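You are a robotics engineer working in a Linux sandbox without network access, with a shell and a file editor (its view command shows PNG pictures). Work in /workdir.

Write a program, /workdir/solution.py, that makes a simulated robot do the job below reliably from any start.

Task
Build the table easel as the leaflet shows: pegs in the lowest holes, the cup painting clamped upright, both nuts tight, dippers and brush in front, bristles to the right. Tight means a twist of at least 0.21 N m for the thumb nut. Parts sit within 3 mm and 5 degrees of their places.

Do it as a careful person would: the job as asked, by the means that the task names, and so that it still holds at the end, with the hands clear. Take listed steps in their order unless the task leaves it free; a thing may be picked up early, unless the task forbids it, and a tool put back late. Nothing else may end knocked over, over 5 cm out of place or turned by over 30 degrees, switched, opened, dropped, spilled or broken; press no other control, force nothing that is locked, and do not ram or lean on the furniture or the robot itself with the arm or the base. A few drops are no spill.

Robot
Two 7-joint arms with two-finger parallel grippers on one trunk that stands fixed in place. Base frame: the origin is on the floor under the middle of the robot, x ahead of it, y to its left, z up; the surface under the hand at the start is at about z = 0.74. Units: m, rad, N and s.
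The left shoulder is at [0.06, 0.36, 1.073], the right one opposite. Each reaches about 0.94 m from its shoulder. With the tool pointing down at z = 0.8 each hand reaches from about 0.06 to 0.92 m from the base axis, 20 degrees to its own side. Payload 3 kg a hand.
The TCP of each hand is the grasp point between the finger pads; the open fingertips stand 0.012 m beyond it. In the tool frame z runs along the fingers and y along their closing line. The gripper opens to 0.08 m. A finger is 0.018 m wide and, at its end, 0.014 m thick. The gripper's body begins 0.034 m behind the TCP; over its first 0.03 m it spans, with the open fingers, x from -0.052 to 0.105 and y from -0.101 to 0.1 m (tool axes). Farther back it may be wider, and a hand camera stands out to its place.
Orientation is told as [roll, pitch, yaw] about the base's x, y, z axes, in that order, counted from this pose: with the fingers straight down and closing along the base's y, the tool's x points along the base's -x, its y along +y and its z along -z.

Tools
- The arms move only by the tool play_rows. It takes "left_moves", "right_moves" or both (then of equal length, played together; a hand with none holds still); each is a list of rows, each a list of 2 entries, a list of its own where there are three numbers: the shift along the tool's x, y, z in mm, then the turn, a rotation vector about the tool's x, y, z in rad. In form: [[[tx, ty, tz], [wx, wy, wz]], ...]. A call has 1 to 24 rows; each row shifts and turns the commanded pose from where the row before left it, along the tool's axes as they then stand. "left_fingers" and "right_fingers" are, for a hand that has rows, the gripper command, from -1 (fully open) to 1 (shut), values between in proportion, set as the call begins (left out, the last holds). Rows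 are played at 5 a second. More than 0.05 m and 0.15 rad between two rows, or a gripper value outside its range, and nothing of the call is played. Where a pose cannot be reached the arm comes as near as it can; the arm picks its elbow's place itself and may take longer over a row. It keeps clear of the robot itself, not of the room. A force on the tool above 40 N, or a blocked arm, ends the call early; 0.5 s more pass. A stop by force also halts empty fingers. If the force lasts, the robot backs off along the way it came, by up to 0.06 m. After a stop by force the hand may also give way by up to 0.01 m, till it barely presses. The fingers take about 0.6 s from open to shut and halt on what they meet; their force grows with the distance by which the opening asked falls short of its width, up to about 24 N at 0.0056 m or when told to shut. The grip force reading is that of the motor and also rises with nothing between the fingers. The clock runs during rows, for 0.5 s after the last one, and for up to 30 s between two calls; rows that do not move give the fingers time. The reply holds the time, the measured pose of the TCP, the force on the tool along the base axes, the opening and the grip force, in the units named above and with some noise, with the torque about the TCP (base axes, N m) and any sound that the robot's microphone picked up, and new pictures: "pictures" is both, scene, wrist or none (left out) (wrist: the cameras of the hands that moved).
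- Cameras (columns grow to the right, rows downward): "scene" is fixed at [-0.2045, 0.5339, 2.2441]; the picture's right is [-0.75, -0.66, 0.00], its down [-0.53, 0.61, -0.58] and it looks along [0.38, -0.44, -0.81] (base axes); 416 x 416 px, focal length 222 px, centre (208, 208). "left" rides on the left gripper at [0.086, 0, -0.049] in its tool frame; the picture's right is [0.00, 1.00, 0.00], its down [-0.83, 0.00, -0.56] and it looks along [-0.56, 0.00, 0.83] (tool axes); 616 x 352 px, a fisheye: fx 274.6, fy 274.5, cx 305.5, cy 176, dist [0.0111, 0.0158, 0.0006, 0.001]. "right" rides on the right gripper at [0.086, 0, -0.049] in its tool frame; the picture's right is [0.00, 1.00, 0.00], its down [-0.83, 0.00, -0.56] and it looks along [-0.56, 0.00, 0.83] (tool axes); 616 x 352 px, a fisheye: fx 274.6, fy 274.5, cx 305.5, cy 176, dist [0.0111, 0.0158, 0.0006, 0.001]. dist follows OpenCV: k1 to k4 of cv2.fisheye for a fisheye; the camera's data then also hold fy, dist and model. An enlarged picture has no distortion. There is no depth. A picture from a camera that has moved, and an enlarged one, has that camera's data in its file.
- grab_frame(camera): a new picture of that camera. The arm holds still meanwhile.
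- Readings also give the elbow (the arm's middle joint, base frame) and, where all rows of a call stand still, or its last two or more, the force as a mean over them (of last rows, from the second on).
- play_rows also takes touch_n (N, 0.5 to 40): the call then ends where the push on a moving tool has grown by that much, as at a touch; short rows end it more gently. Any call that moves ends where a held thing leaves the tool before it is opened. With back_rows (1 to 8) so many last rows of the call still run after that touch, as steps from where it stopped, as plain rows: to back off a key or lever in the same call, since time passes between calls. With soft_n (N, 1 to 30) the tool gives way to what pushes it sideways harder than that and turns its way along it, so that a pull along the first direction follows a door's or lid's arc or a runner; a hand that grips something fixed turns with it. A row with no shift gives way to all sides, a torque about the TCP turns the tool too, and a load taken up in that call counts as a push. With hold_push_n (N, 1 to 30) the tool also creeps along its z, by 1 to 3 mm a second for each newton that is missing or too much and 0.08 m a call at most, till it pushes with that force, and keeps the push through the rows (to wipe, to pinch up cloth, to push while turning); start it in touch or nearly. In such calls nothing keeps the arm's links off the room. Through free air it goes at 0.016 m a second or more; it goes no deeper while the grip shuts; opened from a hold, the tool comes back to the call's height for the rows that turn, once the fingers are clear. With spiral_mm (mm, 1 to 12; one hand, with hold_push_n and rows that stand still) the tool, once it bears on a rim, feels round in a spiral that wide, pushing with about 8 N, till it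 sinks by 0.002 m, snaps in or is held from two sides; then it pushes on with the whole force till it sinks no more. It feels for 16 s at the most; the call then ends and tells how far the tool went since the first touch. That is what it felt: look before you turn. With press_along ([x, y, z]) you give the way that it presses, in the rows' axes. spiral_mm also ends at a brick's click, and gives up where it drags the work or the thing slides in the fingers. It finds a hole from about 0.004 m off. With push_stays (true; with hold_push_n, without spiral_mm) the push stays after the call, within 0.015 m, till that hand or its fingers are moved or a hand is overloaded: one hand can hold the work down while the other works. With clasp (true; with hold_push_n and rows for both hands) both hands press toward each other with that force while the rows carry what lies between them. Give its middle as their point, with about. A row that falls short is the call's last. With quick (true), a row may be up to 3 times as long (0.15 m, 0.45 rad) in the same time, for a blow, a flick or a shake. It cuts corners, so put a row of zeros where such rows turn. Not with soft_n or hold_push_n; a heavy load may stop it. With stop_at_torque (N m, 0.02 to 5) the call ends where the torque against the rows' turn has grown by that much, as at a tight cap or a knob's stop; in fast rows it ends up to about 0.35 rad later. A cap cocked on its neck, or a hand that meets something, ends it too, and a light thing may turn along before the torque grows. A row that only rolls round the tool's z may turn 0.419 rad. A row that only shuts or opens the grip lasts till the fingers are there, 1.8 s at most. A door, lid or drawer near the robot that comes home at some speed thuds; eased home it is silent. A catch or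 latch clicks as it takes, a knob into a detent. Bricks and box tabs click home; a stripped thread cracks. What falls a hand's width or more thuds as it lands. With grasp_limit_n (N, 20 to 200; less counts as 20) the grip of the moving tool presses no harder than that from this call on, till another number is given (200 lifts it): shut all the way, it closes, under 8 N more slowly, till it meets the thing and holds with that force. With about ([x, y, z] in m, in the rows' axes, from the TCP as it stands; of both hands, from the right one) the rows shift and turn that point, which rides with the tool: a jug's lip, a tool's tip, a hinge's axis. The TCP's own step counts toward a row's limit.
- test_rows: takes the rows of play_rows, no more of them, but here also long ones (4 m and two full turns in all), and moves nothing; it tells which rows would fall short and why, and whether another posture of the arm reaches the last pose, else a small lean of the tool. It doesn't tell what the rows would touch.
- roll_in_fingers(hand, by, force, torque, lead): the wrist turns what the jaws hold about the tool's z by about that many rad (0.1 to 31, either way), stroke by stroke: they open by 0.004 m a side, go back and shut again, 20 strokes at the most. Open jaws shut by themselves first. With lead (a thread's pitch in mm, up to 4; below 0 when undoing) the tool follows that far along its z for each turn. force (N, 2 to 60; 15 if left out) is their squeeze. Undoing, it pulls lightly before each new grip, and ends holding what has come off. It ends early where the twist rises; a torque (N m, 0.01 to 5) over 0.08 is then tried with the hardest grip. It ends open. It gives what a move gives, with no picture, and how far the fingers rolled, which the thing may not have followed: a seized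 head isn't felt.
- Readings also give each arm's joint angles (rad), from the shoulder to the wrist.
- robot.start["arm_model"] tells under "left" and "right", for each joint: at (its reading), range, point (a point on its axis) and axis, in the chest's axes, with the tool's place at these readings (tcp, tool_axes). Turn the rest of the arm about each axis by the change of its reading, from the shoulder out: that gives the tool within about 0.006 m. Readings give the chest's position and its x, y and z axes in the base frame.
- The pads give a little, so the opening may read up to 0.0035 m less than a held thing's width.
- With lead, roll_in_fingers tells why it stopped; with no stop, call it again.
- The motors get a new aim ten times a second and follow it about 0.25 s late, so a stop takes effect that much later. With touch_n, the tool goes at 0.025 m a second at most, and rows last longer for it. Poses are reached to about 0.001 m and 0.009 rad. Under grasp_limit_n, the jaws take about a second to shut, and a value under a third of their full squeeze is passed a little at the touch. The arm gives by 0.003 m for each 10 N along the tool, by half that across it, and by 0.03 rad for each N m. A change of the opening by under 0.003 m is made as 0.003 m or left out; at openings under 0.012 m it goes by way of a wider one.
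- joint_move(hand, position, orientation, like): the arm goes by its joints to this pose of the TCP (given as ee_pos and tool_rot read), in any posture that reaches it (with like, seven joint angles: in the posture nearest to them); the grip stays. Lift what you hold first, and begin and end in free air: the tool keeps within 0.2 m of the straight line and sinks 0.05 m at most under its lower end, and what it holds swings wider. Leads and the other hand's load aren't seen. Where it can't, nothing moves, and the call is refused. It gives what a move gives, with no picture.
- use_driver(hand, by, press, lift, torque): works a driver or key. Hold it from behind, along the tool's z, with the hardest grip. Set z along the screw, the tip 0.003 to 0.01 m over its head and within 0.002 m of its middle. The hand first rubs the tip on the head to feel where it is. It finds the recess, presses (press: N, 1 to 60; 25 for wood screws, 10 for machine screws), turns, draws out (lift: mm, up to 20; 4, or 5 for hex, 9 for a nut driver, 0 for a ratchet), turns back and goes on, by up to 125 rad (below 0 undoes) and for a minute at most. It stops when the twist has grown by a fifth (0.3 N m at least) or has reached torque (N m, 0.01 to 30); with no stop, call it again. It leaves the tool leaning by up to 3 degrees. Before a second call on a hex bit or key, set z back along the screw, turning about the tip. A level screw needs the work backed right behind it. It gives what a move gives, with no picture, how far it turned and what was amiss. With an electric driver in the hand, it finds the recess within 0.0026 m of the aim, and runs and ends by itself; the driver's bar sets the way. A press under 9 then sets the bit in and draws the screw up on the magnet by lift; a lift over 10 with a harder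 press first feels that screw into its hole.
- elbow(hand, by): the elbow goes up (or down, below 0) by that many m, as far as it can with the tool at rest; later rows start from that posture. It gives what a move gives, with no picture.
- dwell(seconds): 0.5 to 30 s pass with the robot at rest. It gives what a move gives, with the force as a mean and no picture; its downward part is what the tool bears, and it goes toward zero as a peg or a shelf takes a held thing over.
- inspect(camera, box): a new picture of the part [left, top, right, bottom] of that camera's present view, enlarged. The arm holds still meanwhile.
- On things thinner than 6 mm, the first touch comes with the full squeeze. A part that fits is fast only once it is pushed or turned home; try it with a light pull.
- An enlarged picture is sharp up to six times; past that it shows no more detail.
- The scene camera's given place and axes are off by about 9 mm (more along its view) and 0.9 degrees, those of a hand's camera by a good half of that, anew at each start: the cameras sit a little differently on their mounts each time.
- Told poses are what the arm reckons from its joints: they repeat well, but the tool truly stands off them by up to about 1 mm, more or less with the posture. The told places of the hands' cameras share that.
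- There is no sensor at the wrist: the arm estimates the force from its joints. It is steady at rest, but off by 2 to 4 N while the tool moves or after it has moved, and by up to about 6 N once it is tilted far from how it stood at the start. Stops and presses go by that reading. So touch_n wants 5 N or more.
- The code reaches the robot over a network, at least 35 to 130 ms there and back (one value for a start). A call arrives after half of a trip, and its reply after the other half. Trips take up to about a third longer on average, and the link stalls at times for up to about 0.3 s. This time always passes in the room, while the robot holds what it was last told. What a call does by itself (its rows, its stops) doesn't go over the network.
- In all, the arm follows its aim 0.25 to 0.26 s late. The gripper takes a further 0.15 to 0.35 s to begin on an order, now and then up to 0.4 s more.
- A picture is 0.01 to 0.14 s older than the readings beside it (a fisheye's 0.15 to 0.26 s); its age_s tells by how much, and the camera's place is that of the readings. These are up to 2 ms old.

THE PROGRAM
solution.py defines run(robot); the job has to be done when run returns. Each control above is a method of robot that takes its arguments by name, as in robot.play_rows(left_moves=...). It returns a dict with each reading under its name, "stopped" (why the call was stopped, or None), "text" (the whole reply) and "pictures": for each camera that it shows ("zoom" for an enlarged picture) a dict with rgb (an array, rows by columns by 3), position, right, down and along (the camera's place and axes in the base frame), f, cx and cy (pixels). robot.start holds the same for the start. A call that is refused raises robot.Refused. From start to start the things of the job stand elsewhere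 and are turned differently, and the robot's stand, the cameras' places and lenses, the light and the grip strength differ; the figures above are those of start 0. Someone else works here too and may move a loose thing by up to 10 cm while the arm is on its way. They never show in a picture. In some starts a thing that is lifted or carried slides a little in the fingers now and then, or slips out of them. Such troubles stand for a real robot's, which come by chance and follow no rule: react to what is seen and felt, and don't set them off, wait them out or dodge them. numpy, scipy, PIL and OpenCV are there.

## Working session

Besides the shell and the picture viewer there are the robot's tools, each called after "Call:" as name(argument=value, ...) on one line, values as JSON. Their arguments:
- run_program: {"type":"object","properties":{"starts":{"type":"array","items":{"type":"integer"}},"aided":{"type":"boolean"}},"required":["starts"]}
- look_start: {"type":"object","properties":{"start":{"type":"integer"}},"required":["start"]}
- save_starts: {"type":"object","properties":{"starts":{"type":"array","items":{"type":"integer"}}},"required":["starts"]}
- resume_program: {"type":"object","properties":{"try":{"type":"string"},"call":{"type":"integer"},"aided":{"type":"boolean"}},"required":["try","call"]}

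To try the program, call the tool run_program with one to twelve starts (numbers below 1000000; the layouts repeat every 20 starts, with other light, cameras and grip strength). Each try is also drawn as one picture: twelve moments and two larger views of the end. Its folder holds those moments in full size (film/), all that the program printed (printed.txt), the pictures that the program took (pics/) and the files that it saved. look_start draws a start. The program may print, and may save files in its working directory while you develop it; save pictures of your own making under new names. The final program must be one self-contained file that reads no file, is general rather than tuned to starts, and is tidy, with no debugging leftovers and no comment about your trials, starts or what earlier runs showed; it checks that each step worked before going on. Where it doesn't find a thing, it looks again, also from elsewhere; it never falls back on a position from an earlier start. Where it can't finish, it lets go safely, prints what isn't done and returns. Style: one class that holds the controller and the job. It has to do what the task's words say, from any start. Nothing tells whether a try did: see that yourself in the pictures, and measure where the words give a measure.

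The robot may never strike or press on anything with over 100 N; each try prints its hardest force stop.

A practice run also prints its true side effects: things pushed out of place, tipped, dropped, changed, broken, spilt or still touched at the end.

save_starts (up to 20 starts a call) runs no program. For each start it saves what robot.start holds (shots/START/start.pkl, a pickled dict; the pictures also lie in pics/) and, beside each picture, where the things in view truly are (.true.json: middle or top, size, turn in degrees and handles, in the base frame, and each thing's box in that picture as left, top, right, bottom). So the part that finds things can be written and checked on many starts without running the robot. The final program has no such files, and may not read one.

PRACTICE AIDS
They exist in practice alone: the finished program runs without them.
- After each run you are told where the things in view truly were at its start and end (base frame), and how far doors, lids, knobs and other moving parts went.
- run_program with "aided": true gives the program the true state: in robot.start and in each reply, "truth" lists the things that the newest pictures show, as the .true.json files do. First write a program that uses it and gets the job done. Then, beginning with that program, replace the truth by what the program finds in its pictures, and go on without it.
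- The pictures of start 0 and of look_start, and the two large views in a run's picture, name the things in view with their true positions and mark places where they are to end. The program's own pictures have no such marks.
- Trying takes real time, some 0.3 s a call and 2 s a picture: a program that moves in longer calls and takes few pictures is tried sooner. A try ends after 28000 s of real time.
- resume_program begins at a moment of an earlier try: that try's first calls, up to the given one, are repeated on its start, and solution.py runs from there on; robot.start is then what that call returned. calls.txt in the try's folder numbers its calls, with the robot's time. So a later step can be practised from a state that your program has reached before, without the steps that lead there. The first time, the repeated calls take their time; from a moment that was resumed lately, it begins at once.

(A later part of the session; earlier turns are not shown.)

```bash
cd /workdir; cat src/60_plan.py src/30_vision.py
```

```text
    # ------------------------------------------------------------ choosing a grip

    def effort(self, hand, runs, opening, fixed):
        """The cost of each run of tool poses: infinite where it is out of reach or has no room."""
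        arm, length = self.arms[hand], runs.shape[1]
        worst = strain(arm, runs.reshape(-1, 4, 4)).reshape(-1, length).max(1)
        cost, reached = np.full(len(runs), np.inf), worst <= 1
        if reached.any():
            tools = runs[reached].reshape(-1, 4, 4)
            room = np.minimum(clearance(arm_solids(arm, tools), fixed, 14),
                              5 * clearance(solids(tools, finger_blocks(opening)), fixed, 3)).reshape(-1, length).min(1)
            cost[reached] = np.where(room > 2, 6 * worst[reached] ** 2 + (14 - room) ** 2 / 12, np.inf)
        return cost + np.abs(twist(arm, runs[:, 0]) + arm.middle) / 200

    def fetching(self, hand, tools, way_out, grip, fixed):
        """The cost of coming to each of the tool poses along the fingers, and of leaving it by a shift."""
        runs = np.stack([tools, tools @ shift(z=-25), tools @ shift(z=-HOVER), moved(tools, way_out)], -3)
        return self.effort(hand, runs.reshape(-1, 4, 4, 4), grip.opening, fixed).reshape(tools.shape[:-2])

    def taking(self, hand, name, grip, fixed):
        """The cost of taking a part with a grip, the tool's pose for it, and the like turn of the part that it holds."""
        sort = self.parts[name].kind
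        askew = np.array([shift(z=grip.depth) @ spin(X, lean) @ shift(z=-grip.depth) for lean in sort.leans])
        tools = ((self.place(name) @ sort.alike @ grip.pose)[:, None] @ askew).reshape(-1, 4, 4)
        cost = self.fetching(hand, tools, self.way_out(name), grip, fixed) + np.tile(np.abs(sort.leans) / 2, len(sort.alike))
        for missed in self.missed:
            cost += 10 * (np.linalg.norm((tools - missed)[:, :3, 3], axis=1) < 8)
        return cost.min(), tools[np.argmin(cost)], sort.alike[np.argmin(cost) // len(askew)]

    def giving(self, hand, name, grip, target, fixed):
        """The cost of setting a part at a target with a grip, and which of its like turns is best for that."""
        alike, goal = self.parts[name].kind.alike, self.seat(target) @ target.short
        tools, away = goal @ alike @ grip.pose, goal[:3, :3] @ (target.entry + 25 * unit(target.entry))
        runs = np.stack([moved(tools, share * away) for share in (0, 0.25, 0.5, 1)], 1)
        cost = self.effort(hand, runs, grip.opening, fixed)
        return cost.min(), alike[np.argmin(cost)]

    def way_out(self, name):
        """The shift that frees a part from its seat or its holder, or lifts it."""
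        part, place = self.parts[name], self.place(name)
        if part.base in self.parts:
            return place[:3, :3] @ (part.short[:3, 3] + part.entry + 10 * unit(part.entry))
        if part.holder is not None and np.linalg.norm((place - self.tray @ part.holder)[:3, 3]) < 8:
            return place[:3, :3] @ part.kind.draw
        return 30 * Z

    def plan(self, name, target, without=()):
        """The best hand and grip to take a part from where it is to a target, or None."""
        fixed = {hand: self.surroundings(hand, [name, *without]) for hand in HANDS}
        best = Record(cost=np.inf)
        for hand, grip in itertools.product(HANDS, sorted(self.parts[name].kind.grips, key=lambda grip: grip.cost)):
            if grip.cost < best.cost:
                cost, tool, like = self.taking(hand, name, grip, fixed[hand])
                if grip.cost + cost < best.cost:
                    more, turn = self.giving(hand, name, grip, target, fixed[hand])
                    if grip.cost + cost + more < best.cost:
                        best = Record(cost=grip.cost + cost + more, name=name, target=target, hand=hand, grip=grip,
                                      tool=tool, like=like, turn=turn, attempts=0, stops=0)
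        return best if best.cost < np.inf else None

    def seat(self, target):
        """Where a part belongs, from where the parts that are to carry it now are."""
        if len(target.on) < 2:
            return self.base_pose(target.on[0] if target.on else None) @ target.seat
        feet, tops = (np.array([carry(self.place(post), height * Z) for post in target.on]) for height in (0, 215))
        up = unit(tops.mean(0) - feet.mean(0))
        return frames([feet.mean(0)], [unit(np.cross(tops[1] - tops[0], up))], [up])[0] @ target.seat

    @contextlib.contextmanager
    def supposing(self):
        """Places that are set within it are forgotten afterwards."""
        kept = [(part, part.pose, part.base) for part in self.parts.values()]
        yield
        for part, pose, base in kept:
            part.pose, part.base = pose, base

    def movable_after(self, name):
        """The parts of later steps that can be set aside."""
        names = list(self.parts)
        return [other for other in names[names.index(name) + 1:] if self.parts[other].holder is None]

    def rehearse(self):
        """The cost of the rest of the job."""
        total = 0.0
        with self.supposing():
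            for name, part in self.parts.items():
                if part.stage != 'done':
                    plan = self.plan(name, part)
                    if not plan:
                        total, plan = total + 25, self.plan(name, part, self.movable_after(name))
                    total += plan.cost if plan else 25 if part.holder is None else 200
                    self.set_place(name, self.seat(part), None)
        return total

    def room_at(self, name, places):
        """How far a part would be from the holders and the other parts at each of the places on the mat."""
        others = [*self.bodies([name])[:-1], (self.tray, TRAY.blocks[1:])]
        return clearance(solids(np.array(places), self.parts[name].kind.model.blocks),
                         np.vstack([solids(*body)[0] for body in others]), 25)

    def choose_site(self):
        """Chooses the free place on the mat where the arms can build the easel most easily."""
        sites = [self.tray @ shift(-215, y) @ spin(Z, yaw) for y in range(270, 390, 20) for yaw in (0, 15, 30)]
        costs = []
        for site, gap in zip(sites, self.room_at('foot', sites)):
            self.parts['foot'].seat = site
            costs.append(self.rehearse() + (25 - gap) / 3 if gap > 5 else np.inf)
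        if min(costs) == np.inf:
            raise RuntimeError('there is no room to build the easel')
        self.parts['foot'].seat = sites[np.argmin(costs)]

    def free_spots(self, name, rests):
        """Targets on the mat or beside it where a part can be laid down in one of the rests, the nearest first."""
        sort, foot, chosen = self.parts[name].kind, self.parts['foot'], []
        for rest in rests:
            spots = []
            for ground, yaw in itertools.product(GROUNDS, range(0, 360 // likes_of(sort, rest), 30)):
                points = carry(spin(Z, yaw) @ rest, corners(sort.model.bounds))
                low, high = ground[0] - points.min(0), ground[1] - points.max(0)
                spots += [self.tray @ shift(x, y, ground[0, 2]) @ spin(Z, yaw) @ rest
                          for x in np.arange(low[0], high[0], 30) for y in np.arange(low[1], high[1], 30)]
            with self.supposing():
                if foot.stage != 'done':
                    self.set_place('foot', foot.seat, None)
                room = self.room_at(name, spots)
            spots = [spot for spot, gap in zip(spots, np.minimum(room, self.room_at(name, spots))) if gap > 20]
            chosen += spots[::len(spots) // 200 + 1]
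        chosen.sort(key=lambda spot: np.linalg.norm((spot - self.place(name))[:3, 3]))
        return [target((), spot, 10 * spot[2, :3], slack=15) for spot in chosen]

    def set_aside(self, name, possible, without):
        """The best plan to lay a part on a free spot, the way it lies now, so that something becomes possible, or None."""
        plans = []
        for spot in self.free_spots(name, [rest_of(self.parts[name].kind, self.place(name))]):
            with self.supposing():
                self.set_place(name, spot.seat, None)
                helps = len(plans) < 8 and possible(without)
            plan = helps and self.plan(name, spot)
            if plan:
                with self.supposing():
                    self.set_place(name, spot.seat, None)
                    plans.append((plan.cost + self.rehearse(), plan))
        return min(plans, key=lambda item: item[0])[1] if plans else None

    def make_room(self, name, possible):
        """A plan to set aside one of the fewest parts of later steps without which something is possible, or None."""
        movable = self.movable_after(name)
        for count in range(1, len(movable) + 1) if possible(movable) else ():
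            groups = [set(group) for group in itertools.combinations(movable, count) if possible(group)]
            plans = (self.set_aside(other, possible, group - {other}) for group in groups for other in sorted(group))
            if groups:
                return next(filter(None, plans), None)
        return None

    def relay(self, name):
        """The first plan of the cheapest chain that takes a part to its seat by way of free spots, or None.
        At each spot the part is laid down, perhaps turned over, and taken with another grip or by the other hand."""
        part, spots = self.parts[name], self.free_spots(name, self.parts[name].kind.rests)
        places = np.array([self.place(name), *(spot.seat for spot in spots)])[:, None] @ part.kind.alike
        fixed = {hand: self.surroundings(hand, [name]) for hand in HANDS}
        holds = list(itertools.product(HANDS, part.kind.grips))
        table = np.array([np.hstack([self.fetching(hand, some @ grip.pose, 35 * Z, grip, fixed[hand]).min(1)
                                     for some in np.array_split(places, 1 + places.size // 30000)]) + grip.cost / 2
                          for hand, grip in holds])
        from_hold = np.array([self.giving(hand, name, grip, part, fixed[hand])[0] + grip.cost / 2 for hand, grip in holds])
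        for _ in range(4):
            from_place = (table + from_hold[:, None]).min(0) + 20
            from_hold = np.minimum(from_hold, (table + from_place).min(1))
        costs = ((table[:, :1] + table).min(0) + from_place)[1:] + np.arange(len(spots)) / 50
        plans = (self.plan(name, spots[best]) for best in np.argsort(costs)[:10] if costs[best] < np.inf)
        return next(filter(None, plans), None)

    def detour(self, name):
        """A plan to lay the part, or one that is in its way, elsewhere so that it can be put in its seat afterwards."""
        part = self.parts[name]

        def brought(without):
            return self.plan(name, part, without)

        def taken(without):
            fixed = {hand: self.surroundings(hand, [name, *without]) for hand in HANDS}
            return any(self.taking(hand, name, grip, fixed[hand])[0] < np.inf for hand in HANDS for grip in part.kind.grips)

        plan = self.make_room(name, brought) or (self.relay(name) if taken(()) else self.make_room(name, taken))
        if not plan:
            part.lost = True
            raise RuntimeError(f'no hand can bring the {name} to its seat')
        return plan
# ---------------------------------------------------------------- pictures

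def project(view, points):
    """Pixels of points given in the camera's axes."""
    if view.dist is None:
        flat = points[..., :2] / np.maximum(points[..., 2:], 1e-3)
    else:
        radius = np.linalg.norm(points[..., :2], axis=-1, keepdims=True) + 1e-9
        off_axis = np.arctan2(radius, points[..., 2:])
        flat = points[..., :2] / radius * off_axis * np.polyval([*view.dist[::-1], 1], off_axis ** 2)
    return flat * view.f + view.centre


def in_picture(view, pixels, border=3):
    return ((pixels > border) & (pixels < np.array(view.image.shape[1::-1]) - 1 - border)).all(-1)


def coarser(view, point, most=2.5):
    """The view with no more than so many pixels to a millimetre at the point: knurls and threads then blur into lines."""
    scale = most * np.linalg.norm(point - view.camera[:3, 3]) / view.f
    if scale < 1:
        view.image = cv2.resize(view.image, None, fx=scale, fy=scale, interpolation=cv2.INTER_AREA)
        view.f, view.centre = view.f * scale, (view.centre + 0.5) * scale - 0.5
    return view


def sample(image, pixels):
    pixels = pixels.astype(np.float32)
    return cv2.remap(image, pixels[..., 0], pixels[..., 1], cv2.INTER_LINEAR, borderMode=cv2.BORDER_REPLICATE)


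def outline(model, pose, view, cover):
    """The model's edges in a view: pixels, normals, how far a change of pose moves each, and their points.
    cover: (pose, blocks) of what may stand in front."""
    eye = view.camera[:3, 3]
    points, tangents = seen_edges(model, carry(inverse(pose), eye))
    to_camera = inverse(view.camera) @ pose
    free = in_picture(view, project(view, carry(to_camera, points))) & (carry(to_camera, points)[:, 2] > 10)
    for place, blocks in [view.hand, *cover]:
        free &= ~hidden(carry(inverse(place) @ pose, points), carry(inverse(place), eye), blocks)
    points, tangents = points[free], tangents[free]
    pixels = project(view, carry(to_camera, points))

    def flow(motion):
        return (project(view, carry(to_camera, points + 1e-3 * motion)) - pixels) / 1e-3

    normals = unit(flow(tangents))[:, ::-1] * (1, -1)
    motions = [X, Y, Z] + [np.cross(axis, points) for axis in (X, Y, Z)]
    return pixels, normals, np.stack([(flow(motion) * normals).sum(1) for motion in motions], 1), points


def edge_profile(view, pixels, normals, reach):
    """Edge strength (0 to 1) at the crests along each normal, in half pixels from -reach to reach,
    and the exact offset of each crest."""
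    steps = np.arange(-2 * reach - 2, 2 * reach + 3) / 2
    across = pixels[:, None] + normals[:, None] * steps[:, None]
    colour = np.mean([sample(view.image, across + k * (normals[:, None, ::-1] * (1, -1))) for k in (-2, -1, 0, 1, 2)], 0)
    slope = np.linalg.norm(colour[:, 2:] - colour[:, :-2], axis=2)
    before, here, after = slope[:, :-2], slope[:, 1:-1], slope[:, 2:]
    crest = (here >= before) & (here > after) & (here > 0.45 * maximum_filter1d(here, 11, axis=1))
    offset = steps[2:-2] + 0.25 * (before - after) / np.minimum(before - 2 * here + after, -1e-6)
    return np.where(crest, here ** 2 / (here ** 2 + view.grain ** 2), 0), offset


def widened(strength, offset, width):
    """For each place along the normals: the support of the best crest nearby, and where that lies."""
    count = strength.shape[1]
    support, target = np.zeros_like(strength), np.zeros_like(strength)
    for k in range(-min(int(5 * width), count - 1), min(int(5 * width), count - 1) + 1):
        to, source = slice(max(0, -k), count - max(0, k)), slice(max(0, k), count - max(0, -k))
        value = strength[:, source] * np.exp(-0.5 * (k / 2 / width) ** 2)
        better = value > support[:, to]
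        support[:, to][better], target[:, to][better] = value[better], offset[:, source][better]
    return support, target


def fit(model, guess, views, doubt, cover=(), search=True):
    """Lay the model on the edges in the views. guess and doubt (see spread) are the prior.
    Gives the pose, the share of its edges that were found, a score that asks for edges in every direction,
    their points, and what they tell about the change from the guess (as information and evidence)."""
    rng = np.random.default_rng(0)
    state, prior, root = np.zeros(6), np.linalg.inv(doubt), np.linalg.cholesky(doubt)
    for stage in range(0 if search else 2, 5):
        pose = guess @ nudge(state)
        screens = [(pose @ inverse(guess) @ place, blocks) for place, blocks in cover]
        parts = [(view, *outline(model, pose, view, screens)) for view in views]
        parts = [part for part in parts if len(part[1])]
        if sum(len(part[1]) for part in parts) < 12:
            return Record(pose=guess, share=0.0, score=0.0, points=[])
        if stage < 2:
            thin = max(1, sum(len(part[1]) for part in parts) // 300)
            parts = [(view, *(column[::thin] for column in rest)) for view, *rest in parts]
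        gain = np.vstack([part[3] for part in parts])
        scatter = np.percentile(np.linalg.norm(gain @ root, axis=1), 80)
        reach = int(np.clip((2.5, 0.8, 0, 0, 0)[stage] * scatter, 5, 90))
        strength, offset = map(np.vstack, zip(*(edge_profile(*part[:3], reach) for part in parts)))
        rows = np.arange(len(gain))

        def look_up(tables, changes):
            place = np.rint(2 * (changes @ gain.T + reach)).astype(int)
            inside = (place >= 0) & (place <= 4 * reach)
            return [table[rows, np.clip(place, 0, 4 * reach)] * inside for table in tables]

        def merit(support, changes):
            return look_up([support], changes)[0].mean(1) - 0.004 * ((state + changes) @ prior * (state + changes)).sum(1)

        changes, widths = np.zeros((1, 6)), [1.5, 1.0] if stage == 2 else [0.8]
        if stage < 2:
            widths = np.geomspace(max(1.5, reach / 10), 1.0, 4)
            changes = np.vstack([changes, rng.normal(size=(4000, 6)) @ root.T * (1.1, 0.35)[stage]])
        for width, keep in zip(widths, (150, 60, 20, 8)):
            support, target = widened(strength, offset, width)
            changes = changes[np.argsort(-merit(support, changes))[:keep]]
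            for _ in range(3):
                weight, aim = look_up([support, target], changes)
                weight = weight / width ** 2
                information = np.einsum('hn,ni,nj->hij', weight, gain, gain, optimize=True) + prior
                changes = np.linalg.solve(information, ((weight * aim) @ gain - prior @ state)[..., None])[..., 0]
        best = np.argmax(merit(support, changes))
        state = state + changes[best]
    found = look_up([support], changes)[0][best]
    normals = np.vstack([part[2] for part in parts])
    least = eigh((normals.T * found) @ normals + np.eye(2), normals.T @ normals + 2 * np.eye(2), eigvals_only=True)[0]
    return Record(pose=guess @ nudge(state), share=found.mean(), score=(found.mean() + least) / 2,
                  points=np.vstack([part[4] for part in parts]),
                  information=information[best] - prior, evidence=information[best] @ state)


def left_after(doubt, eyes, point):
    """What is left of the doubt (3 x 3) about a point once it has been seen from one of the eyes."""
    rays = (point - eyes)[..., None]
    square = (rays ** 2).sum(-2, keepdims=True)
    across = np.eye(3) - rays * rays.swapaxes(-1, -2) / square
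    return np.linalg.inv(np.linalg.inv(doubt) + (1000 ** 2 * across + 70 ** 2 * np.eye(3)) / square)
```

```bash
cd /workdir; ls runs | tail -30; d=$(ls -d runs/060*231*); ls $d; sed -n '/^\[8[0-9]\]/,/^\[11[0-9]\]/p' $d/log.txt | cut -c1-260 | head -150
```

```text
053_start212
053_start214
053_start215
053_start216
053_start218
053_start219
054_start200
055_start200
056_start200
057_start200
057_start203
058_start141
058_start146
058_start147
058_start148
058_start157
058_start158
059_start146
060_start221
060_start222
060_start224
060_start226
060_start227
060_start228
060_start230
060_start231
060_start233
060_start236
060_start237
060_start240
calls.txt
film
film.png
log.txt
pics
printed.txt
solution.py
state_0037.pkl
state_0057.pkl
state_0089.pkl
state_0100.pkl
state_0102.pkl
state_0104.pkl
state_0105.pkl
state_0107.pkl
state_0120.pkl
state_0130.pkl
state_0143.pkl
v000.pkl
v001.pkl
v002.pkl
v003.pkl
v004.pkl
v005.pkl
v006.pkl
v007.pkl
v008.pkl
v009.pkl
v010.pkl
v011.pkl
v012.pkl
v013.pkl
v014.pkl
v015.pkl
v016.pkl
v017.pkl
v018.pkl
v019.pkl
v020.pkl
v021.pkl
v022.pkl
v023.pkl
v024.pkl
v025.pkl
v026.pkl
v027.pkl
v028.pkl
v029.pkl
v030.pkl
v031.pkl
v032.pkl
v033.pkl
v034.pkl
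v035.pkl
v036.pkl
v037.pkl
v038.pkl
v039.pkl
v040.pkl
v041.pkl
v042.pkl
v043.pkl
[80]    play left {} to [756.76 -41.88 989.36] err [-0.06 -0.22  0.44] [-4.31  3.75 -2.39] F [ 2.5 -1.3 -0.6] w 24.0
[81]    slide left {} by [ 0.81  0.42 -4.43] left [-0.09  0.02  0.07] F [ 3.4 -0.7 -0.8] w 24.0
[82]    slide left {'touch_n': 6} by [-0.43 -0.19 -8.93] left [-0.33  0.31  0.67] F [ 3.5  0.4 -0.7] w 24.0
[83]    >> play_rows stopped in row 22 (left hand): the force on the tool changed by as much as was asked; the commanded pose now lies on the row's line, as far along as the tool got
[83]    STOP stopped in row 22 (left hand): the force on the tool changed by as much as was asked; the commanded pose now lies on the row's line, as far along as the tool got
[83]    slide left {'touch_n': 26} by [ -0.09   0.67 -35.33] left [  0.51   0.47 -15.33] F [ 2.1 -0.9  1.8] w 24.0
[84]    fingers left 40 40.0 0.1 F [ 2.  -0.4  1. ]
[85]    slide left {} by [ 0.12  0.37 50.67] left [-1.08  0.37  0.47] F [ 2.7 -0.8  1.2] w 40.0
[85]    gap [4.66 3.75 2.42] off [0. 0. 0.]
[87]    went [(758, -41, 1070), (410, 403, 1123)] left tcp [ 410.  404. 1123.] tw 38 lean 0.00 elbow [ -65.  344. 1374.] side -0 q [-0.12 -0.65  0.    2.55  0.    1.24 -0.12] t 178.2 dq 0.0
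[88]    went [(758, -330, 910), (759, -132, 1006)] right tcp [ 760. -132. 1006.] tw 30 lean 0.18 elbow [ 303. -293. 1281.] side 1 q [ 0.26  0.62  0.01  1.35  0.19  1.12 -1.37] t 180.0 dq 0.02
[89]    fit v25 UPRIGHT share 0.75 score 0.70 n 471 change [-0.59  1.27  0.62  0.13 -0.07  0.31]
[89]    fit v25 FOOT share 0.92 score 0.91 n 787 change [-0.58  1.64 -0.17  0.14 -0.04 -0.02]
[89]    obs right upright [757.63 -41.02 756.51] [-0.04 -0.17 30.23]
[89]    obs foot [677.69  27.74 751.99] [-0.06 -0.06 30.02]
[89]   off seat [-0.18  0.46  0.38  0.02 -0.11  0.21]
[89] === STATE right upright robot time 180.0 real 373
[89] TAKE left upright left 1.8 [880.39 396.81 956.  ] [  0.   -40.     0.16] opening 40
[90]    went [(410, 404, 1123), (845, 397, 998)] left tcp [845. 397. 998.] tw 43 lean 0.03 elbow [ 302.  375. 1292.] side 1 q [-0.07  0.58  0.04  1.71  0.07  0.16 -0.11] t 183.3 dq 0.0
[91]    fingers left 80.0 80.0 0.1 F [ 2.6 -0.4  0.1]
[92]    fit v26 UPRIGHT share 0.66 score 0.64 n 333 change [ 0.47 -0.44 -0.01 -0.13 -0.53 -0.55]
[92]    obs left upright [880.6  396.52 755.98] [-0.11 -0.42 -0.09]
[93]    play left {'left_fingers': 0.0} to [859.68 396.98 978.82] err [-0.28  0.22 -0.62] [-4.05 -2.86 -2.39] F [2.2 2.2 0.3] w 40.0
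[94]    play left {'touch_n': 7} to [879.13 396.9  955.98] err [ 0.17 -0.2  -0.08] [-4.05 -2.86 -2.39] F [2.2 0.3 0. ] w 40.0
[95]    fingers left 0 24.0 34.9 F [2.3 0.2 0.1]
[96]    play left {} to [879.13 396.9  991.98] err [ 0.37 -0.1  -0.68] [-4.05 -2.86 -2.39] F [ 2.2  0.  -1.6] w 22.8
[96] PUT left upright
[99]    went [(720, 390, 1070), (657, 132, 1070)] left tcp [ 658.  132. 1007.] tw -99 lean 0.44 elbow [ 320.  310. 1264.] side 8 q [ 0.17  0.69  0.06  1.23  0.42  1.75 -2.42] t 200.7 dq 0.0
[100]    play left {} to [657.47 131.84 991.74] err [ 3.53  1.86 14.16] [-10.18  14.78  -0.8 ] F [ 3.6  0.9 28.6] w 23.0
[100] !!! Trying again: the left hand did not get there (it fell short).
[100] === STATE trouble robot time 202.2 real 396
[100] PUT left upright
[101]    went [(661, 134, 1006), (657, 132, 1007)] left tcp [ 657.  132. 1007.] tw -100 lean 0.44 elbow [ 320.  310. 1264.] side 9 q [ 0.17  0.69  0.07  1.24  0.42  1.74 -2.43] t 203.1 dq 0.01
[102]    play left {} to [657.47 131.84 991.74] err [ 3.13  0.16 14.36] [-1.54  3.78 -0.1 ] F [ 3.1  0.6 26.7] w 23.0
[102] !!! Trying again: the left hand did not get there (it fell short).
[102] === STATE trouble robot time 204.5 real 401
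[102] PUT left upright
[103]    went [(661, 132, 1006), (657, 132, 1007)] left tcp [ 658.  132. 1007.] tw -100 lean 0.44 elbow [ 321.  311. 1263.] side 10 q [ 0.16  0.69  0.07  1.23  0.42  1.74 -2.43] t 205.5 dq 0.01
[104]    play left {} to [657.47 131.84 991.74] err [ 2.33  1.66 14.36] [-6.35  9.76  3.79] F [ 2.5  0.8 27.6] w 23.0
[104] !!! Trying again: the left hand did not get there (it fell short).
[104] === STATE trouble robot time 206.9 real 407
[104] PUT left upright
[105] !!! Trying again: the left hand did not get there (it fell short).
[105] === STATE trouble robot time 208.6 real 410
[105] PUT left upright
[107]    fingers left 40 39.6 0.2 F [ 2.3 -0.1 -0.1]
[107] !!! Trying again: the left upright slipped out of the fingers.
[107] === STATE trouble robot time 215.6 real 420
[107] SEEK left upright [880.7  396.87 816.98] [ 0.02 -0.42 -0.2 ]
[108]    went [(879, 397, 1017), (790, 397, 1029)] left tcp [ 790.  397. 1029.] tw 42 lean 0.00 elbow [ 284.  370. 1310.] side -1 q [-0.04  0.5  -0.02  1.52  0.02  0.93 -0.06] t 217.4 dq 0.02
[109]    fingers left 80.0 79.60000000000001 0.0 F [2.6 0.8 0.8]
[110]    fit v27 UPRIGHT share 0.40 score 0.38 n 478 change [-2.55 -2.35 -0.62  0.1  10.19 -3.9 ]
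```

```bash
cd /workdir; for s in 228 237 240; do d=$(ls -d runs/060*$s*); echo == $d; cat $d/printed.txt | cut -c1-200 | head -20; done
```

```text
== runs/060_start228
[233] !!! Trying again: the painting stopped 10 mm short.
[544] The easel is built.
== runs/060_start237
[390] !!! Trying again: the left washer seems to sit 4 mm off.
[528] The easel is built.
== runs/060_start240
[40] !!! Trying again: the foot is not where it was.
[476] !!! Trying again: the right dipper stopped 12 mm short.
[485] !!! Trying again: the right dipper slipped out of the fingers.
[565] The easel is built.
```

```bash
cd /workdir; d=$(ls -d runs/060*228*); awk '/^\[2(1[5-9]|2[0-9]|3[0-9]|4[0-5])\]/' $d/log.txt | cut -c1-220 | head -90
```

```text
[215]    fit v45 PAINTING share 0.88 score 0.83 n 292 change [-0.43 -1.02 -1.38  0.12 -0.19  0.16]
[215]    obs painting [ 888.62 -254.6   751.71] [ 0.15 -0.22  0.2 ]
[216]    play right {'right_fingers': 0.30000000000000004} to [ 879.31 -265.53  891.55] err [-0.11 -0.57  0.35] [ 4.29 -1.95  1.61] F [1.  0.6 0.1] w 27.8
[217]    play right {'touch_n': 7} to [ 887.64 -255.57  864.51] err [-0.14 -0.23  0.09] [ 5.29 -1.95  1.61] F [-0.2 -0.6  0.4] w 27.8
[218]    fingers right 0 7.4 34.5 F [-4.3 -1.2  2.2]
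[219]    play right {} to [ 887.64 -255.57  896.51] err [-0.44 -0.33 -0.51] [ 4.26 -2.72  4.32] F [-1.8 -0.2 -0.6] w 4.1
[219] PUT painting
[222]    went [(728, -276, 1020), (628, 5, 1020)] right tcp [686.  44. 967.] tw -130 lean 0.35 elbow [ 302. -237. 1255.] side -2 q [0.45 0.73 0.06 1.29 0.34 1.14 1.36] t 411.9 dq 0.01
[223]    play right {} to [687.42  43.5  951.91] err [-1.22  0.7   0.29] [ 6.25  3.93 -2.42] F [-1.  -1.6  0.7] w 4.1
[224]    fit v46 PAINTING share 0.95 score 0.73 n 169 change [-2.67 -3.25 -0.25 -1.62  0.91 -0.19]
[224]    fit v46 LEDGE share 0.91 score 0.86 n 213 change [-0.22 -1.03 -0.53  0.16 -0.09 -0.17]
[224]    obs painting [688.61  45.17 838.04] [-0.69 -1.42 31.67]
[224]    obs ledge [698.06  50.48 806.61] [ 0.13 -1.18 31.49]
[224]    gap [1.88 3.02 2.76] off [-4.18  0.48 27.64]
[226]    went [(410, 403, 1123), (410, 403, 920), (401, 48, 956)] left tcp [402.  47. 956.] tw 94 lean 0.55 elbow [  83.  331. 1397.] side 3 q [ 0.69 -0.14  0.09  2.65 -1.38  0.48  2.02] t 419.4 dq 0.05
[227]    fingers left 80.0 79.9 0.1 F [0.3 0.4 1.1]
[228]    fit v47 PAINTING share 0.79 score 0.76 n 223 change [ 1.39  2.51 -5.36  0.89 -0.08  0.34]
[228]    fit v47 LEDGE share 0.75 score 0.74 n 448 change [ 2.64 -1.67  0.48 -0.32 -1.03 -0.52]
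[228]    obs painting [687.44  48.05 832.33] [ 0.19 -1.48 31.66]
[228]    obs ledge [698.66  50.37 807.18] [ 0.04 -1.83 31.45]
[228]    gap [0.34 0.3  0.35] off [-3.98  3.9  21.47]
[228]    INHAND painting [-0.78 -0.19  6.5   0.36 -0.07  0.29]
[229]    play right {} to [688.73  41.34 956.74] err [-0.63  0.36  0.36] [ 1.18  6.42 -5.46] F [-1.1 -1.4  0.2] w 4.1
[230]    slide right {} by [ 1.13 -0.95 -4.38] left [ 0.13 -0.45  0.22] F [-0.7 -0.9  0. ] w 4.1
[231]    slide right {'touch_n': 6} by [ 0.51 -0.21 -8.77] left [-0.29 -0.01  0.03] F [-0.7 -1.1 -0.7] w 4.1
[232]    >> play_rows stopped in row 3 (right hand): the force on the tool changed by as much as was asked; the commanded pose now lies on the row's line, as far along as the tool got
[232]    STOP stopped in row 3 (right hand): the force on the tool changed by as much as was asked; the commanded pose now lies on the row's line, as far along as the tool got
[232]    slide right {'touch_n': 7.0} by [  0.48   0.48 -18.45] left [  0.18   0.18 -15.75] F [-1.1 -1.4 -0.8] w 4.1
[233]    slide right {} by [-1.23 -0.7  17.71] left [ 0.07  1.2  -0.39] F [-1.4 -2.1 -0.8] w 4.1
[233] !!! Trying again: the painting stopped 10 mm short.
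[233] === STATE trouble robot time 428.6 real 664
[233] PUT painting
[234]    went [(689, 39, 959), (688, 41, 974)] right tcp [687.  41. 974.] tw -130 lean 0.34 elbow [ 298. -240. 1261.] side -2 q [0.45 0.7  0.06 1.32 0.34 1.11 1.35] t 429.4 dq 0.01
[235]    play right {} to [688.65  41.28 958.73] err [ 0.25 -0.58 -0.03] [-1.59  2.98  1.85] F [-1.9 -1.3  0. ] w 4.1
[236]    fit v48 PAINTING share 0.94 score 0.72 n 168 change [-1.74 -2.86  5.54 -1.36  0.5  -0.  ]
[236]    fit v48 LEDGE share 0.69 score 0.67 n 216 change [-1.66  0.3  -1.21  0.07 -0.15 -0.21]
[236]    obs painting [691.44  45.81 842.55] [ 0.3  -2.54 31.4 ]
[236]    obs ledge [697.86  50.18 807.07] [ 0.03 -1.88 31.38]
[236]    gap [3.12 5.14 3.91] off [-0.58 -0.37 31.72]
[238]    went [(401, 48, 956), (410, 403, 970), (479, 171, 1027)] left tcp [ 479.  170. 1027.] tw 39 lean 0.05 elbow [  32.  376. 1398.] side 4 q [ 0.45 -0.35 -0.02  2.74  0.1   0.31 -0.18] t 437.0 dq 0.01
[239]    fit v49 PAINTING share 0.74 score 0.69 n 188 change [ 0.61  1.93 -4.47  0.37 -0.02  0.58]
[239]    fit v49 LEDGE share 0.83 score 0.82 n 442 change [ 2.04 -2.71 -0.92 -0.27 -0.6  -0.06]
[239]    obs painting [691.47  46.95 837.53] [ 0.4  -2.64 31.55]
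[239]    obs ledge [698.48  49.87 807.32] [-0.06 -2.26 31.38]
[239]    gap [0.47 0.48 0.56] off [-0.31  1.13 26.48]
[240]    went [(479, 170, 1027), (604, 201, 987)] left tcp [604. 201. 987.] tw -3 lean 0.33 elbow [ 159.  334. 1383.] side -10 q [ 0.27  0.07 -0.01  2.31  0.65  0.53 -1.33] t 439.7 dq 0.03
[241]    fit v50 PAINTING share 0.82 score 0.58 n 176 change [ 0.96 -4.36  3.73 -0.34 -0.46 -0.41]
[241]    fit v50 LEDGE share 0.79 score 0.78 n 271 change [-0.68 -1.22 -0.76  0.09 -0.07 -0.15]
[241]    obs painting [693.16  45.79 836.62] [ 0.24 -2.67 31.34]
[241]    obs ledge [698.42  49.6  807.41] [-0.06 -2.28 31.34]
[241]    gap [0.36 0.44 0.51] off [ 0.69 -0.54 25.44]
[241]    INHAND painting [-1.34  0.37  1.98  0.2   0.02  0.05]
[242]    play right {} to [686.58  40.43 959.15] err [ 0.02 -0.33 -0.05] [-5.71  6.35  2.87] F [-1.6 -0.5  0.3] w 4.1
[243]    slide right {} by [ 0.12 -0.5  -3.99] left [-0.88 -0.3   0.01] F [-1.3 -0.4  0.7] w 4.1
[244]    slide right {'touch_n': 6} by [-0.44 -0.04 -8.98] left [0.06 0.16 0.12] F [-2.  -1.9  0.9] w 4.1
[245]    slide right {'touch_n': 7.0} by [  0.98   0.69 -18.35] left [-0.12 -0.31 -0.35] F [-2.3 -1.8  1.1] w 4.1
```

```bash
cd /workdir; d=$(ls -d runs/060*240*); awk '/^\[4(5[5-9]|6[0-9]|7[0-9]|8[0-9])\]/' $d/log.txt | cut -c1-220 | head -90
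```

```text
[457]    went [(716, -285, 870), (608, 5, 870)] right tcp [666.  43. 824.] tw -49 lean 0.02 elbow [ 290. -205. 1246.] side 0 q [ 0.6   0.76 -0.01  1.74 -0.04  0.3   0.1 ] t 1077.2 dq 0.01
[458]    play right {} to [665.94  43.76 809.54] err [-0.04 -1.16 -0.04] [2.27 6.97 9.38] F [-1.6  1.1  3.1] w 34.8
[459]    fit v94 DIPPER share 0.73 score 0.72 n 88 change [-0.09  0.96  0.91  0.22  0.4  -0.05]
[459]    fit v94 FOOT share 0.82 score 0.80 n 201 change [ 3.05  0.99  0.05 -0.31  0.55 -0.81]
[459]    obs right dipper [666.37  43.27 779.78] [ 0.08  0.48 30.03]
[459]    obs foot [674.19  96.13 751.87] [-0.08 -0.11 30.14]
[459]    gap [1.13 0.61 0.54] off [-3.25 -1.82 21.92]
[462]    went [(585, 218, 1070), (561, 228, 1070)] left tcp [561. 227. 876.] tw -5 lean 0.55 elbow [ 202.  323. 1365.] side -32 q [ 0.3   0.21 -0.09  2.42  1.61  0.52 -2.3 ] t 1085.8 dq 0.14
[463]    fingers left 80.0 79.5 0.0 F [ 0.2 -0.9  0.5]
[464]    fit v95 DIPPER share 0.72 score 0.67 n 136 change [-0.06 -0.42  0.52 -0.35 -0.43  0.06]
[464]    fit v95 FOOT share 0.81 score 0.79 n 284 change [ 0.13 -0.91  0.35  0.04 -0.03  0.26]
[464]    obs right dipper [665.92  43.16 779.72] [ 0.05  0.46 30.05]
[464]    obs foot [674.08  96.1  751.98] [-0.04 -0.12 30.3 ]
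[464]    gap [0.28 0.29 0.23] off [-3.7  -1.61 21.78]
[464]    INHAND right dipper [ 0.54  0.23 -0.67 -0.02  0.13  0.03]
[465]    play right {} to [667.9   45.94 807.53] err [ 0.1  -1.04 -0.13] [-0.06  8.23  4.64] F [-2.  -1.   2.1] w 34.8
[466]    slide right {} by [ 0.14  1.12 -3.87] left [-0.06 -0.28  0.03] F [-2.2  0.6  2.1] w 34.8
[467]    >> play_rows stopped in row 9 (right hand): the force on the tool changed by as much as was asked; the commanded pose now lies on the row's line, as far along as the tool got
[467]    STOP stopped in row 9 (right hand): the force on the tool changed by as much as was asked; the commanded pose now lies on the row's line, as far along as the tool got
[467]    slide right {'touch_n': 6} by [ 0.01 -0.24 -8.97] left [ 0.81 -0.04 -4.37] F [-2.3 -0.6  3.8] w 34.2
[468]    slide right {} by [-0.33 -0.7   4.63] left [-0.73 -0.5  -0.47] F [-1.  -1.9  0.6] w 34.2
[469]    >> play_rows stopped in row 8 (right hand): the force on the tool changed by as much as was asked; the commanded pose now lies on the row's line, as far along as the tool got
[469]    STOP stopped in row 8 (right hand): the force on the tool changed by as much as was asked; the commanded pose now lies on the row's line, as far along as the tool got
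[469]    slide right {'touch_n': 6} by [-0.76 -0.53 -9.48] left [-0.36 -0.03 -4.28] F [-4.4 -1.6  2.3] w 34.2
[470]    slide right {} by [1.92 1.31 4.73] left [ 0.42 -0.09  0.73] F [-5.3 -3.2  0.1] w 33.9
[471]    >> play_rows stopped in row 8 (right hand): the force on the tool changed by as much as was asked; the commanded pose now lies on the row's line, as far along as the tool got
[471]    STOP stopped in row 8 (right hand): the force on the tool changed by as much as was asked; the commanded pose now lies on the row's line, as far along as the tool got
[471]    slide right {'touch_n': 6} by [ 0.49  0.   -8.27] left [ 0.39 -0.3  -5.87] F [-2.1 -0.8  1.8] w 33.9
[472]    slide right {} by [-0.23 -2.21  3.13] left [-0.23 -0.61  0.23] F [-2.8  2.4  1.7] w 33.9
[473]    >> play_rows stopped in row 7 (right hand): the force on the tool changed by as much as was asked; the commanded pose now lies on the row's line, as far along as the tool got
[473]    STOP stopped in row 7 (right hand): the force on the tool changed by as much as was asked; the commanded pose now lies on the row's line, as far along as the tool got
[473]    slide right {'touch_n': 6} by [-0.19 -0.63 -8.77] left [-0.19 -0.53 -5.57] F [-3.8  2.   3.3] w 33.9
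[474]    slide right {} by [-1.42  1.7   3.43] left [-0.82  0.8  -0.37] F [-2.   0.9  2.4] w 33.9
[475]    >> play_rows stopped in row 10 (right hand): the force on the tool changed by as much as was asked; the commanded pose now lies on the row's line, as far along as the tool got
[475]    STOP stopped in row 10 (right hand): the force on the tool changed by as much as was asked; the commanded pose now lies on the row's line, as far along as the tool got
[475]    slide right {'touch_n': 6} by [-0.89  0.85 -9.38] left [-0.49  0.55 -4.88] F [-3.   0.9  1.7] w 33.9
[476]    slide right {} by [-0.08 -0.63 10.13] left [ 0.12 -0.23  0.33] F [-2.2  0.1 -0.1] w 33.9
[476] !!! Trying again: the right dipper stopped 12 mm short.
[476] === STATE trouble robot time 1107.0 real 1813
[476] PUT right dipper
[477]    went [(668, 46, 809), (668, 46, 825)] right tcp [668.  46. 825.] tw -49 lean 0.02 elbow [ 290. -204. 1244.] side 0 q [ 0.6   0.76 -0.01  1.72 -0.04  0.3   0.11] t 1107.9 dq 0.01
[478]    play right {} to [667.9   45.94 809.53] err [0.   0.56 0.17] [-1.17  1.24 -3.82] F [-1.1  0.   3.3] w 33.9
[479]    fit v96 DIPPER share 0.77 score 0.72 n 140 change [  0.41   0.22 -10.44  -0.11   1.67   0.04]
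[479]    fit v96 FOOT share 0.81 score 0.77 n 197 change [ 1.32 -0.05 -0.06 -0.21  0.37 -0.28]
[479]    obs right dipper [667.98  47.01 769.76] [-0.07  1.47 30.54]
[479]    obs foot [675.01  96.8  752.23] [-0.07 -0.08 30.17]
[479]    gap [1.24 0.69 0.59] off [-1.07  0.47 11.52]
[480]    went [(562, 227, 877), (494, 222, 968)] left tcp [494. 222. 968.] tw 14 lean 0.24 elbow [  76.  361. 1399.] side 4 q [ 0.43 -0.21 -0.09  2.73  0.68  0.27 -1.07] t 1112.2 dq 0.01
[481]    fit v97 DIPPER share 0.95 score 0.73 n 58 change [ 0.83  0.24 -0.14 -0.07  0.3   0.02]
[481]    fit v97 FOOT share 0.80 score 0.78 n 334 change [-0.07 -1.36 -0.73 -0.07 -0.02  0.1 ]
[481]    obs right dipper [668.63  47.34 769.13] [-0.09  1.52 30.55]
[481]    obs foot [674.73  96.71 752.25] [-0.08 -0.08 30.25]
[481]    gap [0.32 0.29 0.33] off [-0.12  0.4  10.87]
[481]    INHAND right dipper [ 2.28  0.17 10.66  0.02  1.57 -0.03]
[482]    play right {} to [667.01  45.55 818.58] err [-0.31  0.25  0.02] [ 0.45 -0.02 -6.83] F [-2.  -0.3  0. ] w 33.9
[483]    slide right {} by [ 0.26 -0.16 -4.02] left [ 0.06 -0.46 -0.02] F [-1.5  0.2  3.2] w 33.9
[484]    >> play_rows stopped in row 6 (right hand): the held thing left the tool; the commanded pose is now the measured one
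[484]    STOP stopped in row 6 (right hand): the held thing left the tool; the commanded pose is now the measured one
[485]    fingers right 46 45.900000000000006 0.1 F [-1.5 -2.1  2.5]
[485] !!! Trying again: the right dipper slipped out of the fingers.
[485] === STATE trouble robot time 1118.1 real 1824
[485] SEEK right dipper [668.46  47.02 769.98] [-0.25 -0.08 30.6 ]
[487]    went [(609, 7, 920), (628, 23, 942)] right tcp [628.  23. 942.] tw -49 lean 0.01 elbow [ 264. -226. 1290.] side -2 q [0.58 0.59 0.02 1.55 0.   1.08 0.07] t 1121.8 dq 0.01
[488]    fingers right 80.0 80.10000000000001 0.1 F [-2.4  1.6  0.5]
[489]    fit v98 DIPPER share 0.75 score 0.70 n 170 change [-1.05 -0.61 -0.66 -0.26  0.36  0.  ]
```

```bash
cd /workdir; d=$(ls -d runs/060*221*); cat $d/printed.txt | cut -c1-200 | head; awk '/^\[(35[0-9]|3[6-9][0-9])\]/' $d/log.txt | cut -c1-260 | head -120
```

```text
[400] !!! Trying again: the left washer is not where it was put.
[437] !!! Trying again: the left washer was not found.
[463] !!! Trying again: the left washer was not found.
[489] !!! Trying again: the left washer was not found.
[517] !!! Trying again: the left washer was not found.
[541] !!! Trying again: the left washer was not found.
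[573] !!! Trying again: the left washer was not found.
[603] !!! Giving up: the left washer was not found. Not done: the check of the left washer, the left nut, the tightening of the right nut, the tightening of the left nut, the right dipper, the left di
[350]    went [(667, 360, 1198), (722, 317, 1107)] left tcp [ 722.  317. 1107.] tw -73 lean 0.60 elbow [ 284.  394. 1308.] side 6 q [-0.18  0.51  0.07  1.32  0.62  1.61 -2.02] t 633.0 dq 0.01
[351]    fit v72 WASHER share 0.76 score 0.68 n 68 change [ 0.37 -0.23 -0.64  0.37 -0.55 -0.04]
[351]    fit v72 UPRIGHT share 0.80 score 0.66 n 75 change [ 0.94 -1.37  0.93 -0.1  -0.16  0.02]
[351]    obs left washer [ 666.75  112.39 1009.29] [-0.17  0.12 39.92]
[351]    obs left upright [671.15 112.06 757.29] [-0.13 -0.46 24.56]
[351]    gap [0.37 0.67 0.48] off [-1.83  1.57 25.02]
[351]    INHAND left washer [-0.55  0.06  0.66 -0.03  0.41  0.02]
[352]    play right {} to [ 667.73  110.59 1019.18] err [-1.03  0.51 -0.08] [-0.48  1.25 -6.04] F [ 0.1 -0.9  0.3] w 20.6
[353]    slide right {} by [ 1.07 -0.5  -3.92] left [ 0.77  0.2  -0.52] F [-0.2  0.1 -1.2] w 20.6
[354]    slide right {'touch_n': 6} by [  0.89   0.22 -14.52] left [-0.51 -0.78  0.68] F [ 0.4  0.7 -0.4] w 20.6
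[355]    fingers right 34 34.5 0.0 F [ 0.4  0.6 -0.3]
[356]    slide right {} by [-0.8  -0.83 35.68] left [-0.3  -0.43  1.08] F [-0.1 -0.4 -0.7] w 34.5
[356]    gap [3.73 2.98 2.26] off [-0.  0. -0.]
[357]    went [(668, 111, 1035), (592, 67, 1138)] right tcp [ 592.   68. 1138.] tw -55 lean 0.04 elbow [ 189. -255. 1354.] side -1 q [ 0.68  0.28  0.01  1.58 -0.04  1.1   0.19] t 644.1 dq 0.01
[358]    fingers right 80.0 80.0 0.0 F [-1.7  0.1 -0.2]
[359]    fit v73 WASHER share 0.83 score 0.81 n 94 change [-0.32  0.17 -1.71  0.38 -0.58  0.  ]
[359]    fit v73 UPRIGHT share 0.76 score 0.63 n 40 change [-0.6  -0.29 -0.    0.06 -0.52  0.04]
[359]    obs left washer [668.58 111.62 983.58] [-0.04 -0.8  24.56]
[359]    obs left upright [671.14 111.94 757.29] [-0.08 -0.59 24.56]
[359]   off seat [-0.12  0.46 -0.7   0.04 -0.21 -0.  ]
[359] === STATE left washer robot time 645.4 real 913
[359] TAKE right nut right 1.0 [ 703.1 -209.2  768. ] [ 0. -0. 15.] opening 40
[361]    went [(592, 68, 1138), (635, -225, 870)] right tcp [ 703. -211.  822.] tw -44 lean 0.00 elbow [ 314. -302. 1270.] side -1 q [ 0.22  0.67  0.01  1.77 -0.    0.7  -0.02] t 650.2 dq 0.01
[362]    fit v74 NUT share 0.81 score 0.79 n 127 change [-3.03  1.18  1.34  0.02  1.3   0.  ]
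[362]    obs right nut [ 701.36 -208.59  752.  ] [-0.03  0.44 15.  ]
[363]    play right {'right_fingers': 0.0} to [ 701.7  -208.48  798.  ] err [-0.2  -0.22  0.4 ] [ 0.68 -2.25 -1.21] F [-0.7 -0.6 -0.2] w 40.0
[364]    play right {'touch_n': 7} to [ 701.48 -208.55  768.  ] err [ 0.02 -0.15  0.6 ] [ 0.68 -2.25 -1.21] F [0.6 1.4 0.9] w 40.0
[365]    fingers right 0 27.0 28.2 F [0.7 1.5 0.8]
[366]    play right {} to [ 701.48 -208.55  798.  ] err [0.12 0.25 0.6 ] [ 0.68 -2.25 -1.21] F [-1.3  0.9 -0.5] w 27.0
[366] PUT right nut
[369]    went [(633, -224, 870), (685, -99, 1041)] right tcp [ 750.  -72. 1042.] tw -44 lean 0.00 elbow [ 303. -260. 1267.] side -1 q [ 0.39  0.68  0.01  1.15 -0.01  1.29 -0.02] t 662.2 dq 0.01
[370]    play right {} to [ 749.75  -72.39 1026.16] err [-0.25  0.19  0.44] [ 4.58 -3.94 -4.18] F [-0.8 -0.1 -0.3] w 26.7
[371]    fit v75 NUT share 0.87 score 0.85 n 78 change [ 0.7   0.29 -0.75  0.    0.18 -0.  ]
[371]    fit v75 UPRIGHT share 0.80 score 0.65 n 34 change [ 1.45  0.42  0.   -0.17  0.85  0.  ]
[371]    obs right nut [ 749.85  -72.   1009.63] [-0.17 -0.68 24.58]
[371]    obs right upright [752.56 -70.34 756.59] [-0.05 -0.49 24.34]
[371]    gap [2.9  1.38 1.22] off [-1.   -0.62 23.06]
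[372]    went [(722, 317, 1107), (644, 112, 1107)] left tcp [ 644.  111. 1106.] tw 7 lean 0.47 elbow [ 149.  328. 1386.] side -9 q [ 0.24  0.04  0.11  2.1   0.84  0.59 -1.31] t 665.9 dq 0.1
[373]    fit v76 NUT share 0.74 score 0.70 n 58 change [ 0.03  2.51 -0.88  0.08 -0.53 -0.  ]
[373]    fit v76 UPRIGHT share 0.90 score 0.70 n 32 change [-0.47  0.    0.   -0.   -0.29  0.  ]
[373]    obs right nut [ 750.2   -71.75 1009.17] [-0.16 -0.95 24.58]
[373]    obs right upright [752.23 -70.49 756.58] [-0.06 -0.73 24.34]
[373]    gap [0.46 0.42 0.96] off [ 0.84 -0.57 22.6 ]
[375]    went [(644, 111, 1106), (683, 161, 1107)] left tcp [ 750.  139. 1106.] tw -36 lean 0.65 elbow [ 278.  332. 1315.] side -1 q [ 0.11  0.48  0.06  1.42  0.72  1.22 -1.66] t 669.1 dq 0.04
[376]    fit v77 NUT share 0.73 score 0.67 n 51 change [ 1.62  0.26 -1.71  0.18 -0.76 -0.  ]
[376]    fit v77 UPRIGHT share 0.64 score 0.57 n 44 change [ 1.64 -0.76  0.   -0.03 -0.15  0.01]
[376]    obs right nut [ 750.97  -71.86 1008.68] [-0.15 -1.07 24.58]
[376]    obs right upright [752.56 -70.43 756.59] [-0.07 -0.69 24.34]
[376]    gap [0.36 0.42 0.85] off [ 1.02 -0.97 22.09]
[376]    INHAND right nut [-1.06  0.1   1.45 -0.01 -0.18  0.  ]
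[377]    play right {} to [ 748.5  -72.  1025.6] err [-0.  -0.4  0.8] [ 1.32 -6.6  -4.19] F [-0.2  0.2  0. ] w 26.7
[378]    slide right {} by [-0.06  0.38 -4.81] left [0.14 0.28 0.79] F [-1.5 -0.1  0.1] w 26.7
[379]    slide right {'touch_n': 6} by [ 0.24  0.32 -8.21] left [ 0.24  0.22 -0.61] F [-2.1 -0.4 -0.2] w 26.7
[380]    >> play_rows stopped in row 10 (right hand): the force on the tool changed by as much as was asked; the commanded pose now lies on the row's line, as far along as the tool got
[380]    STOP stopped in row 10 (right hand): the force on the tool changed by as much as was asked; the commanded pose now lies on the row's line, as far along as the tool got
[380]    slide right {'touch_n': 7.0} by [ 0.33  0.25 -8.11] left [-0.67  0.05 -5.01] F [-0.6 -0.1  1.1] w 26.7
[381]    fingers right 40 39.699999999999996 0.0 F [-0.7 -0.2  0.7]
[382]    slide right {} by [-1.11 -0.1  32.49] left [ 0.19 -0.4   0.49] F [-1.7  0.8  1.4] w 39.7
[383]    went [(748, -72, 1042), (749, -72, 1044)] right tcp [ 749.  -71. 1043.] tw -44 lean 0.00 elbow [ 304. -259. 1264.] side -1 q [ 0.39  0.69  0.02  1.13 -0.01  1.31 -0.01] t 680.0 dq 0.02
[384]    fingers right 80.0 79.8 0.0 F [-0.9 -0.9  0.5]
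[385]    fit v78 NUT share 0.78 score 0.74 n 127 change [-1.64  0.59  1.87  0.39  1.    0.  ]
[385]    obs right nut [750.47 -71.02 992.11] [-0.1  -0.89 24.58]
[386]    play right {'right_fingers': 0.0} to [ 750.47  -71.02 1011.57] err [ 0.03 -0.18  0.53] [ 3.91 -1.76 -0.03] F [-1.5 -0.1  1.1] w 39.7
[387]    >> roll_in_fingers heard: thud
[387]    >> roll_in_fingers fingers rolled: 17.0
[387]    >> roll_in_fingers strokes: 7
[388]    play right {'right_fingers': 0.0} to [ 750.47  -71.02 1008.86] err [-0.47  0.12 -0.56] [ 0.89 -1.61 -0.08] F [-0.8 -0.5  1.6] w 38.9
[389]    >> roll_in_fingers fingers rolled: 16.232
[389]    >> roll_in_fingers strokes: 6
[390]    play right {} to [ 751.7  -70.9 1041.3] err [0.3 0.3 0. ] [0. 0. 0.] F [-1.5  0.   0.2] w 41.8
[390]    gap [3.85 3.04 2.26] off [-0.  0. -0.]
[391]    went [(752, -71, 1041), (672, -26, 1146)] right tcp [ 672.  -26. 1147.] tw -107 lean 0.17 elbow [ 228. -256. 1333.] side 1 q [ 0.57  0.4  -0.03  1.36 -0.16  1.3   1.11] t 812.1 dq 0.01
[392]    fingers right 80.0 79.8 0.2 F [-2.3 -0.3 -0.1]
[393]    fit v79 NUT share 0.88 score 0.85 n 129 change [-1.03  2.58  4.09  0.85  1.12 -0.  ]
[393]    fit v79 UPRIGHT share 0.00 score 0.00 n 0 change [0. 0. 0. 0. 0. 0.]
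[393]    obs right nut [750.35 -71.06 987.46] [ 0.3   0.2  24.34]
[393]    obs right upright [752.56 -70.43 756.59] [-0.07 -0.69 24.34]
[393]   off seat [ 0.52  0.04  0.89  0.37  0.89 -0.  ]
[393] === STATE right nut robot time 813.5 real 1247
[393]    gap [3.73 2.98 2.26] off [ 0.  0. -0.]
[394]    went [(672, -26, 1147), (410, -403, 1123)] right tcp [ 410. -403. 1123.] tw -38 lean 0.00 elbow [ -65. -345. 1374.] side -1 q [-0.12 -0.65 -0.    2.55  0.    1.24 -0.12] t 816.5 dq 0.0
[395]    went [(749, 139, 1106), (624, 189, 1138)] left tcp [ 624.  190. 1138.] tw -0 lean 0.13 elbow [ 143.  338. 1388.] side -1 q [ 0.3   0.01 -0.04  1.92  0.15  1.09 -0.85] t 818.5 dq 0.04
[396]    fit v80 WASHER share 0.26 score 0.26 n 94 change [-1.36 -3.48  1.98  0.02 -0.65  0.  ]
[396]    fit v80 UPRIGHT share 0.81 score 0.66 n 41 change [ 0.12 -0.15 -0.    0.16  0.18  0.07]
[396]    obs left washer [668.87 111.25 984.28] [-0.08 -0.59 24.56]
[396]    obs left upright [671.18 111.95 757.29] [-0.07 -0.43 24.56]
[396]    gap [3.73 2.98 2.26] off [-0.68  0.06 -0.  ]
[397]    went [(624, 190, 1138), (669, 202, 1138)] left tcp [ 668.  201. 1138.] tw -34 lean 0.19 elbow [ 199.  330. 1367.] side -3 q [ 0.24  0.19 -0.04  1.66  0.2   1.26 -1.43] t 820.2 dq 0.05
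[398]    fit v81 WASHER share 0.30 score 0.27 n 89 change [-3.67 -0.78  1.76 -0.32 -2.19  0.  ]
[398]    fit v81 UPRIGHT share 0.79 score 0.65 n 55 change [ 1.19  1.55  0.   -0.73  0.47  0.1 ]
[398]    obs left washer [668.87 111.25 984.28] [-0.08 -0.59 24.56]
[398]    obs left upright [671.29 112.21 757.3 ] [-0.18 -0.2  24.57]
[398]    gap [3.73 2.98 2.26] off [-1.8  -0.59 -0.01]
[399]    went [(668, 201, 1138), (579, 201, 1109)] left tcp [ 580.  200. 1110.] tw 15 lean 0.24 elbow [  74.  356. 1399.] side -1 q [ 0.27 -0.21 -0.    2.33  0.36  0.65 -0.77] t 822.4 dq 0.03
```

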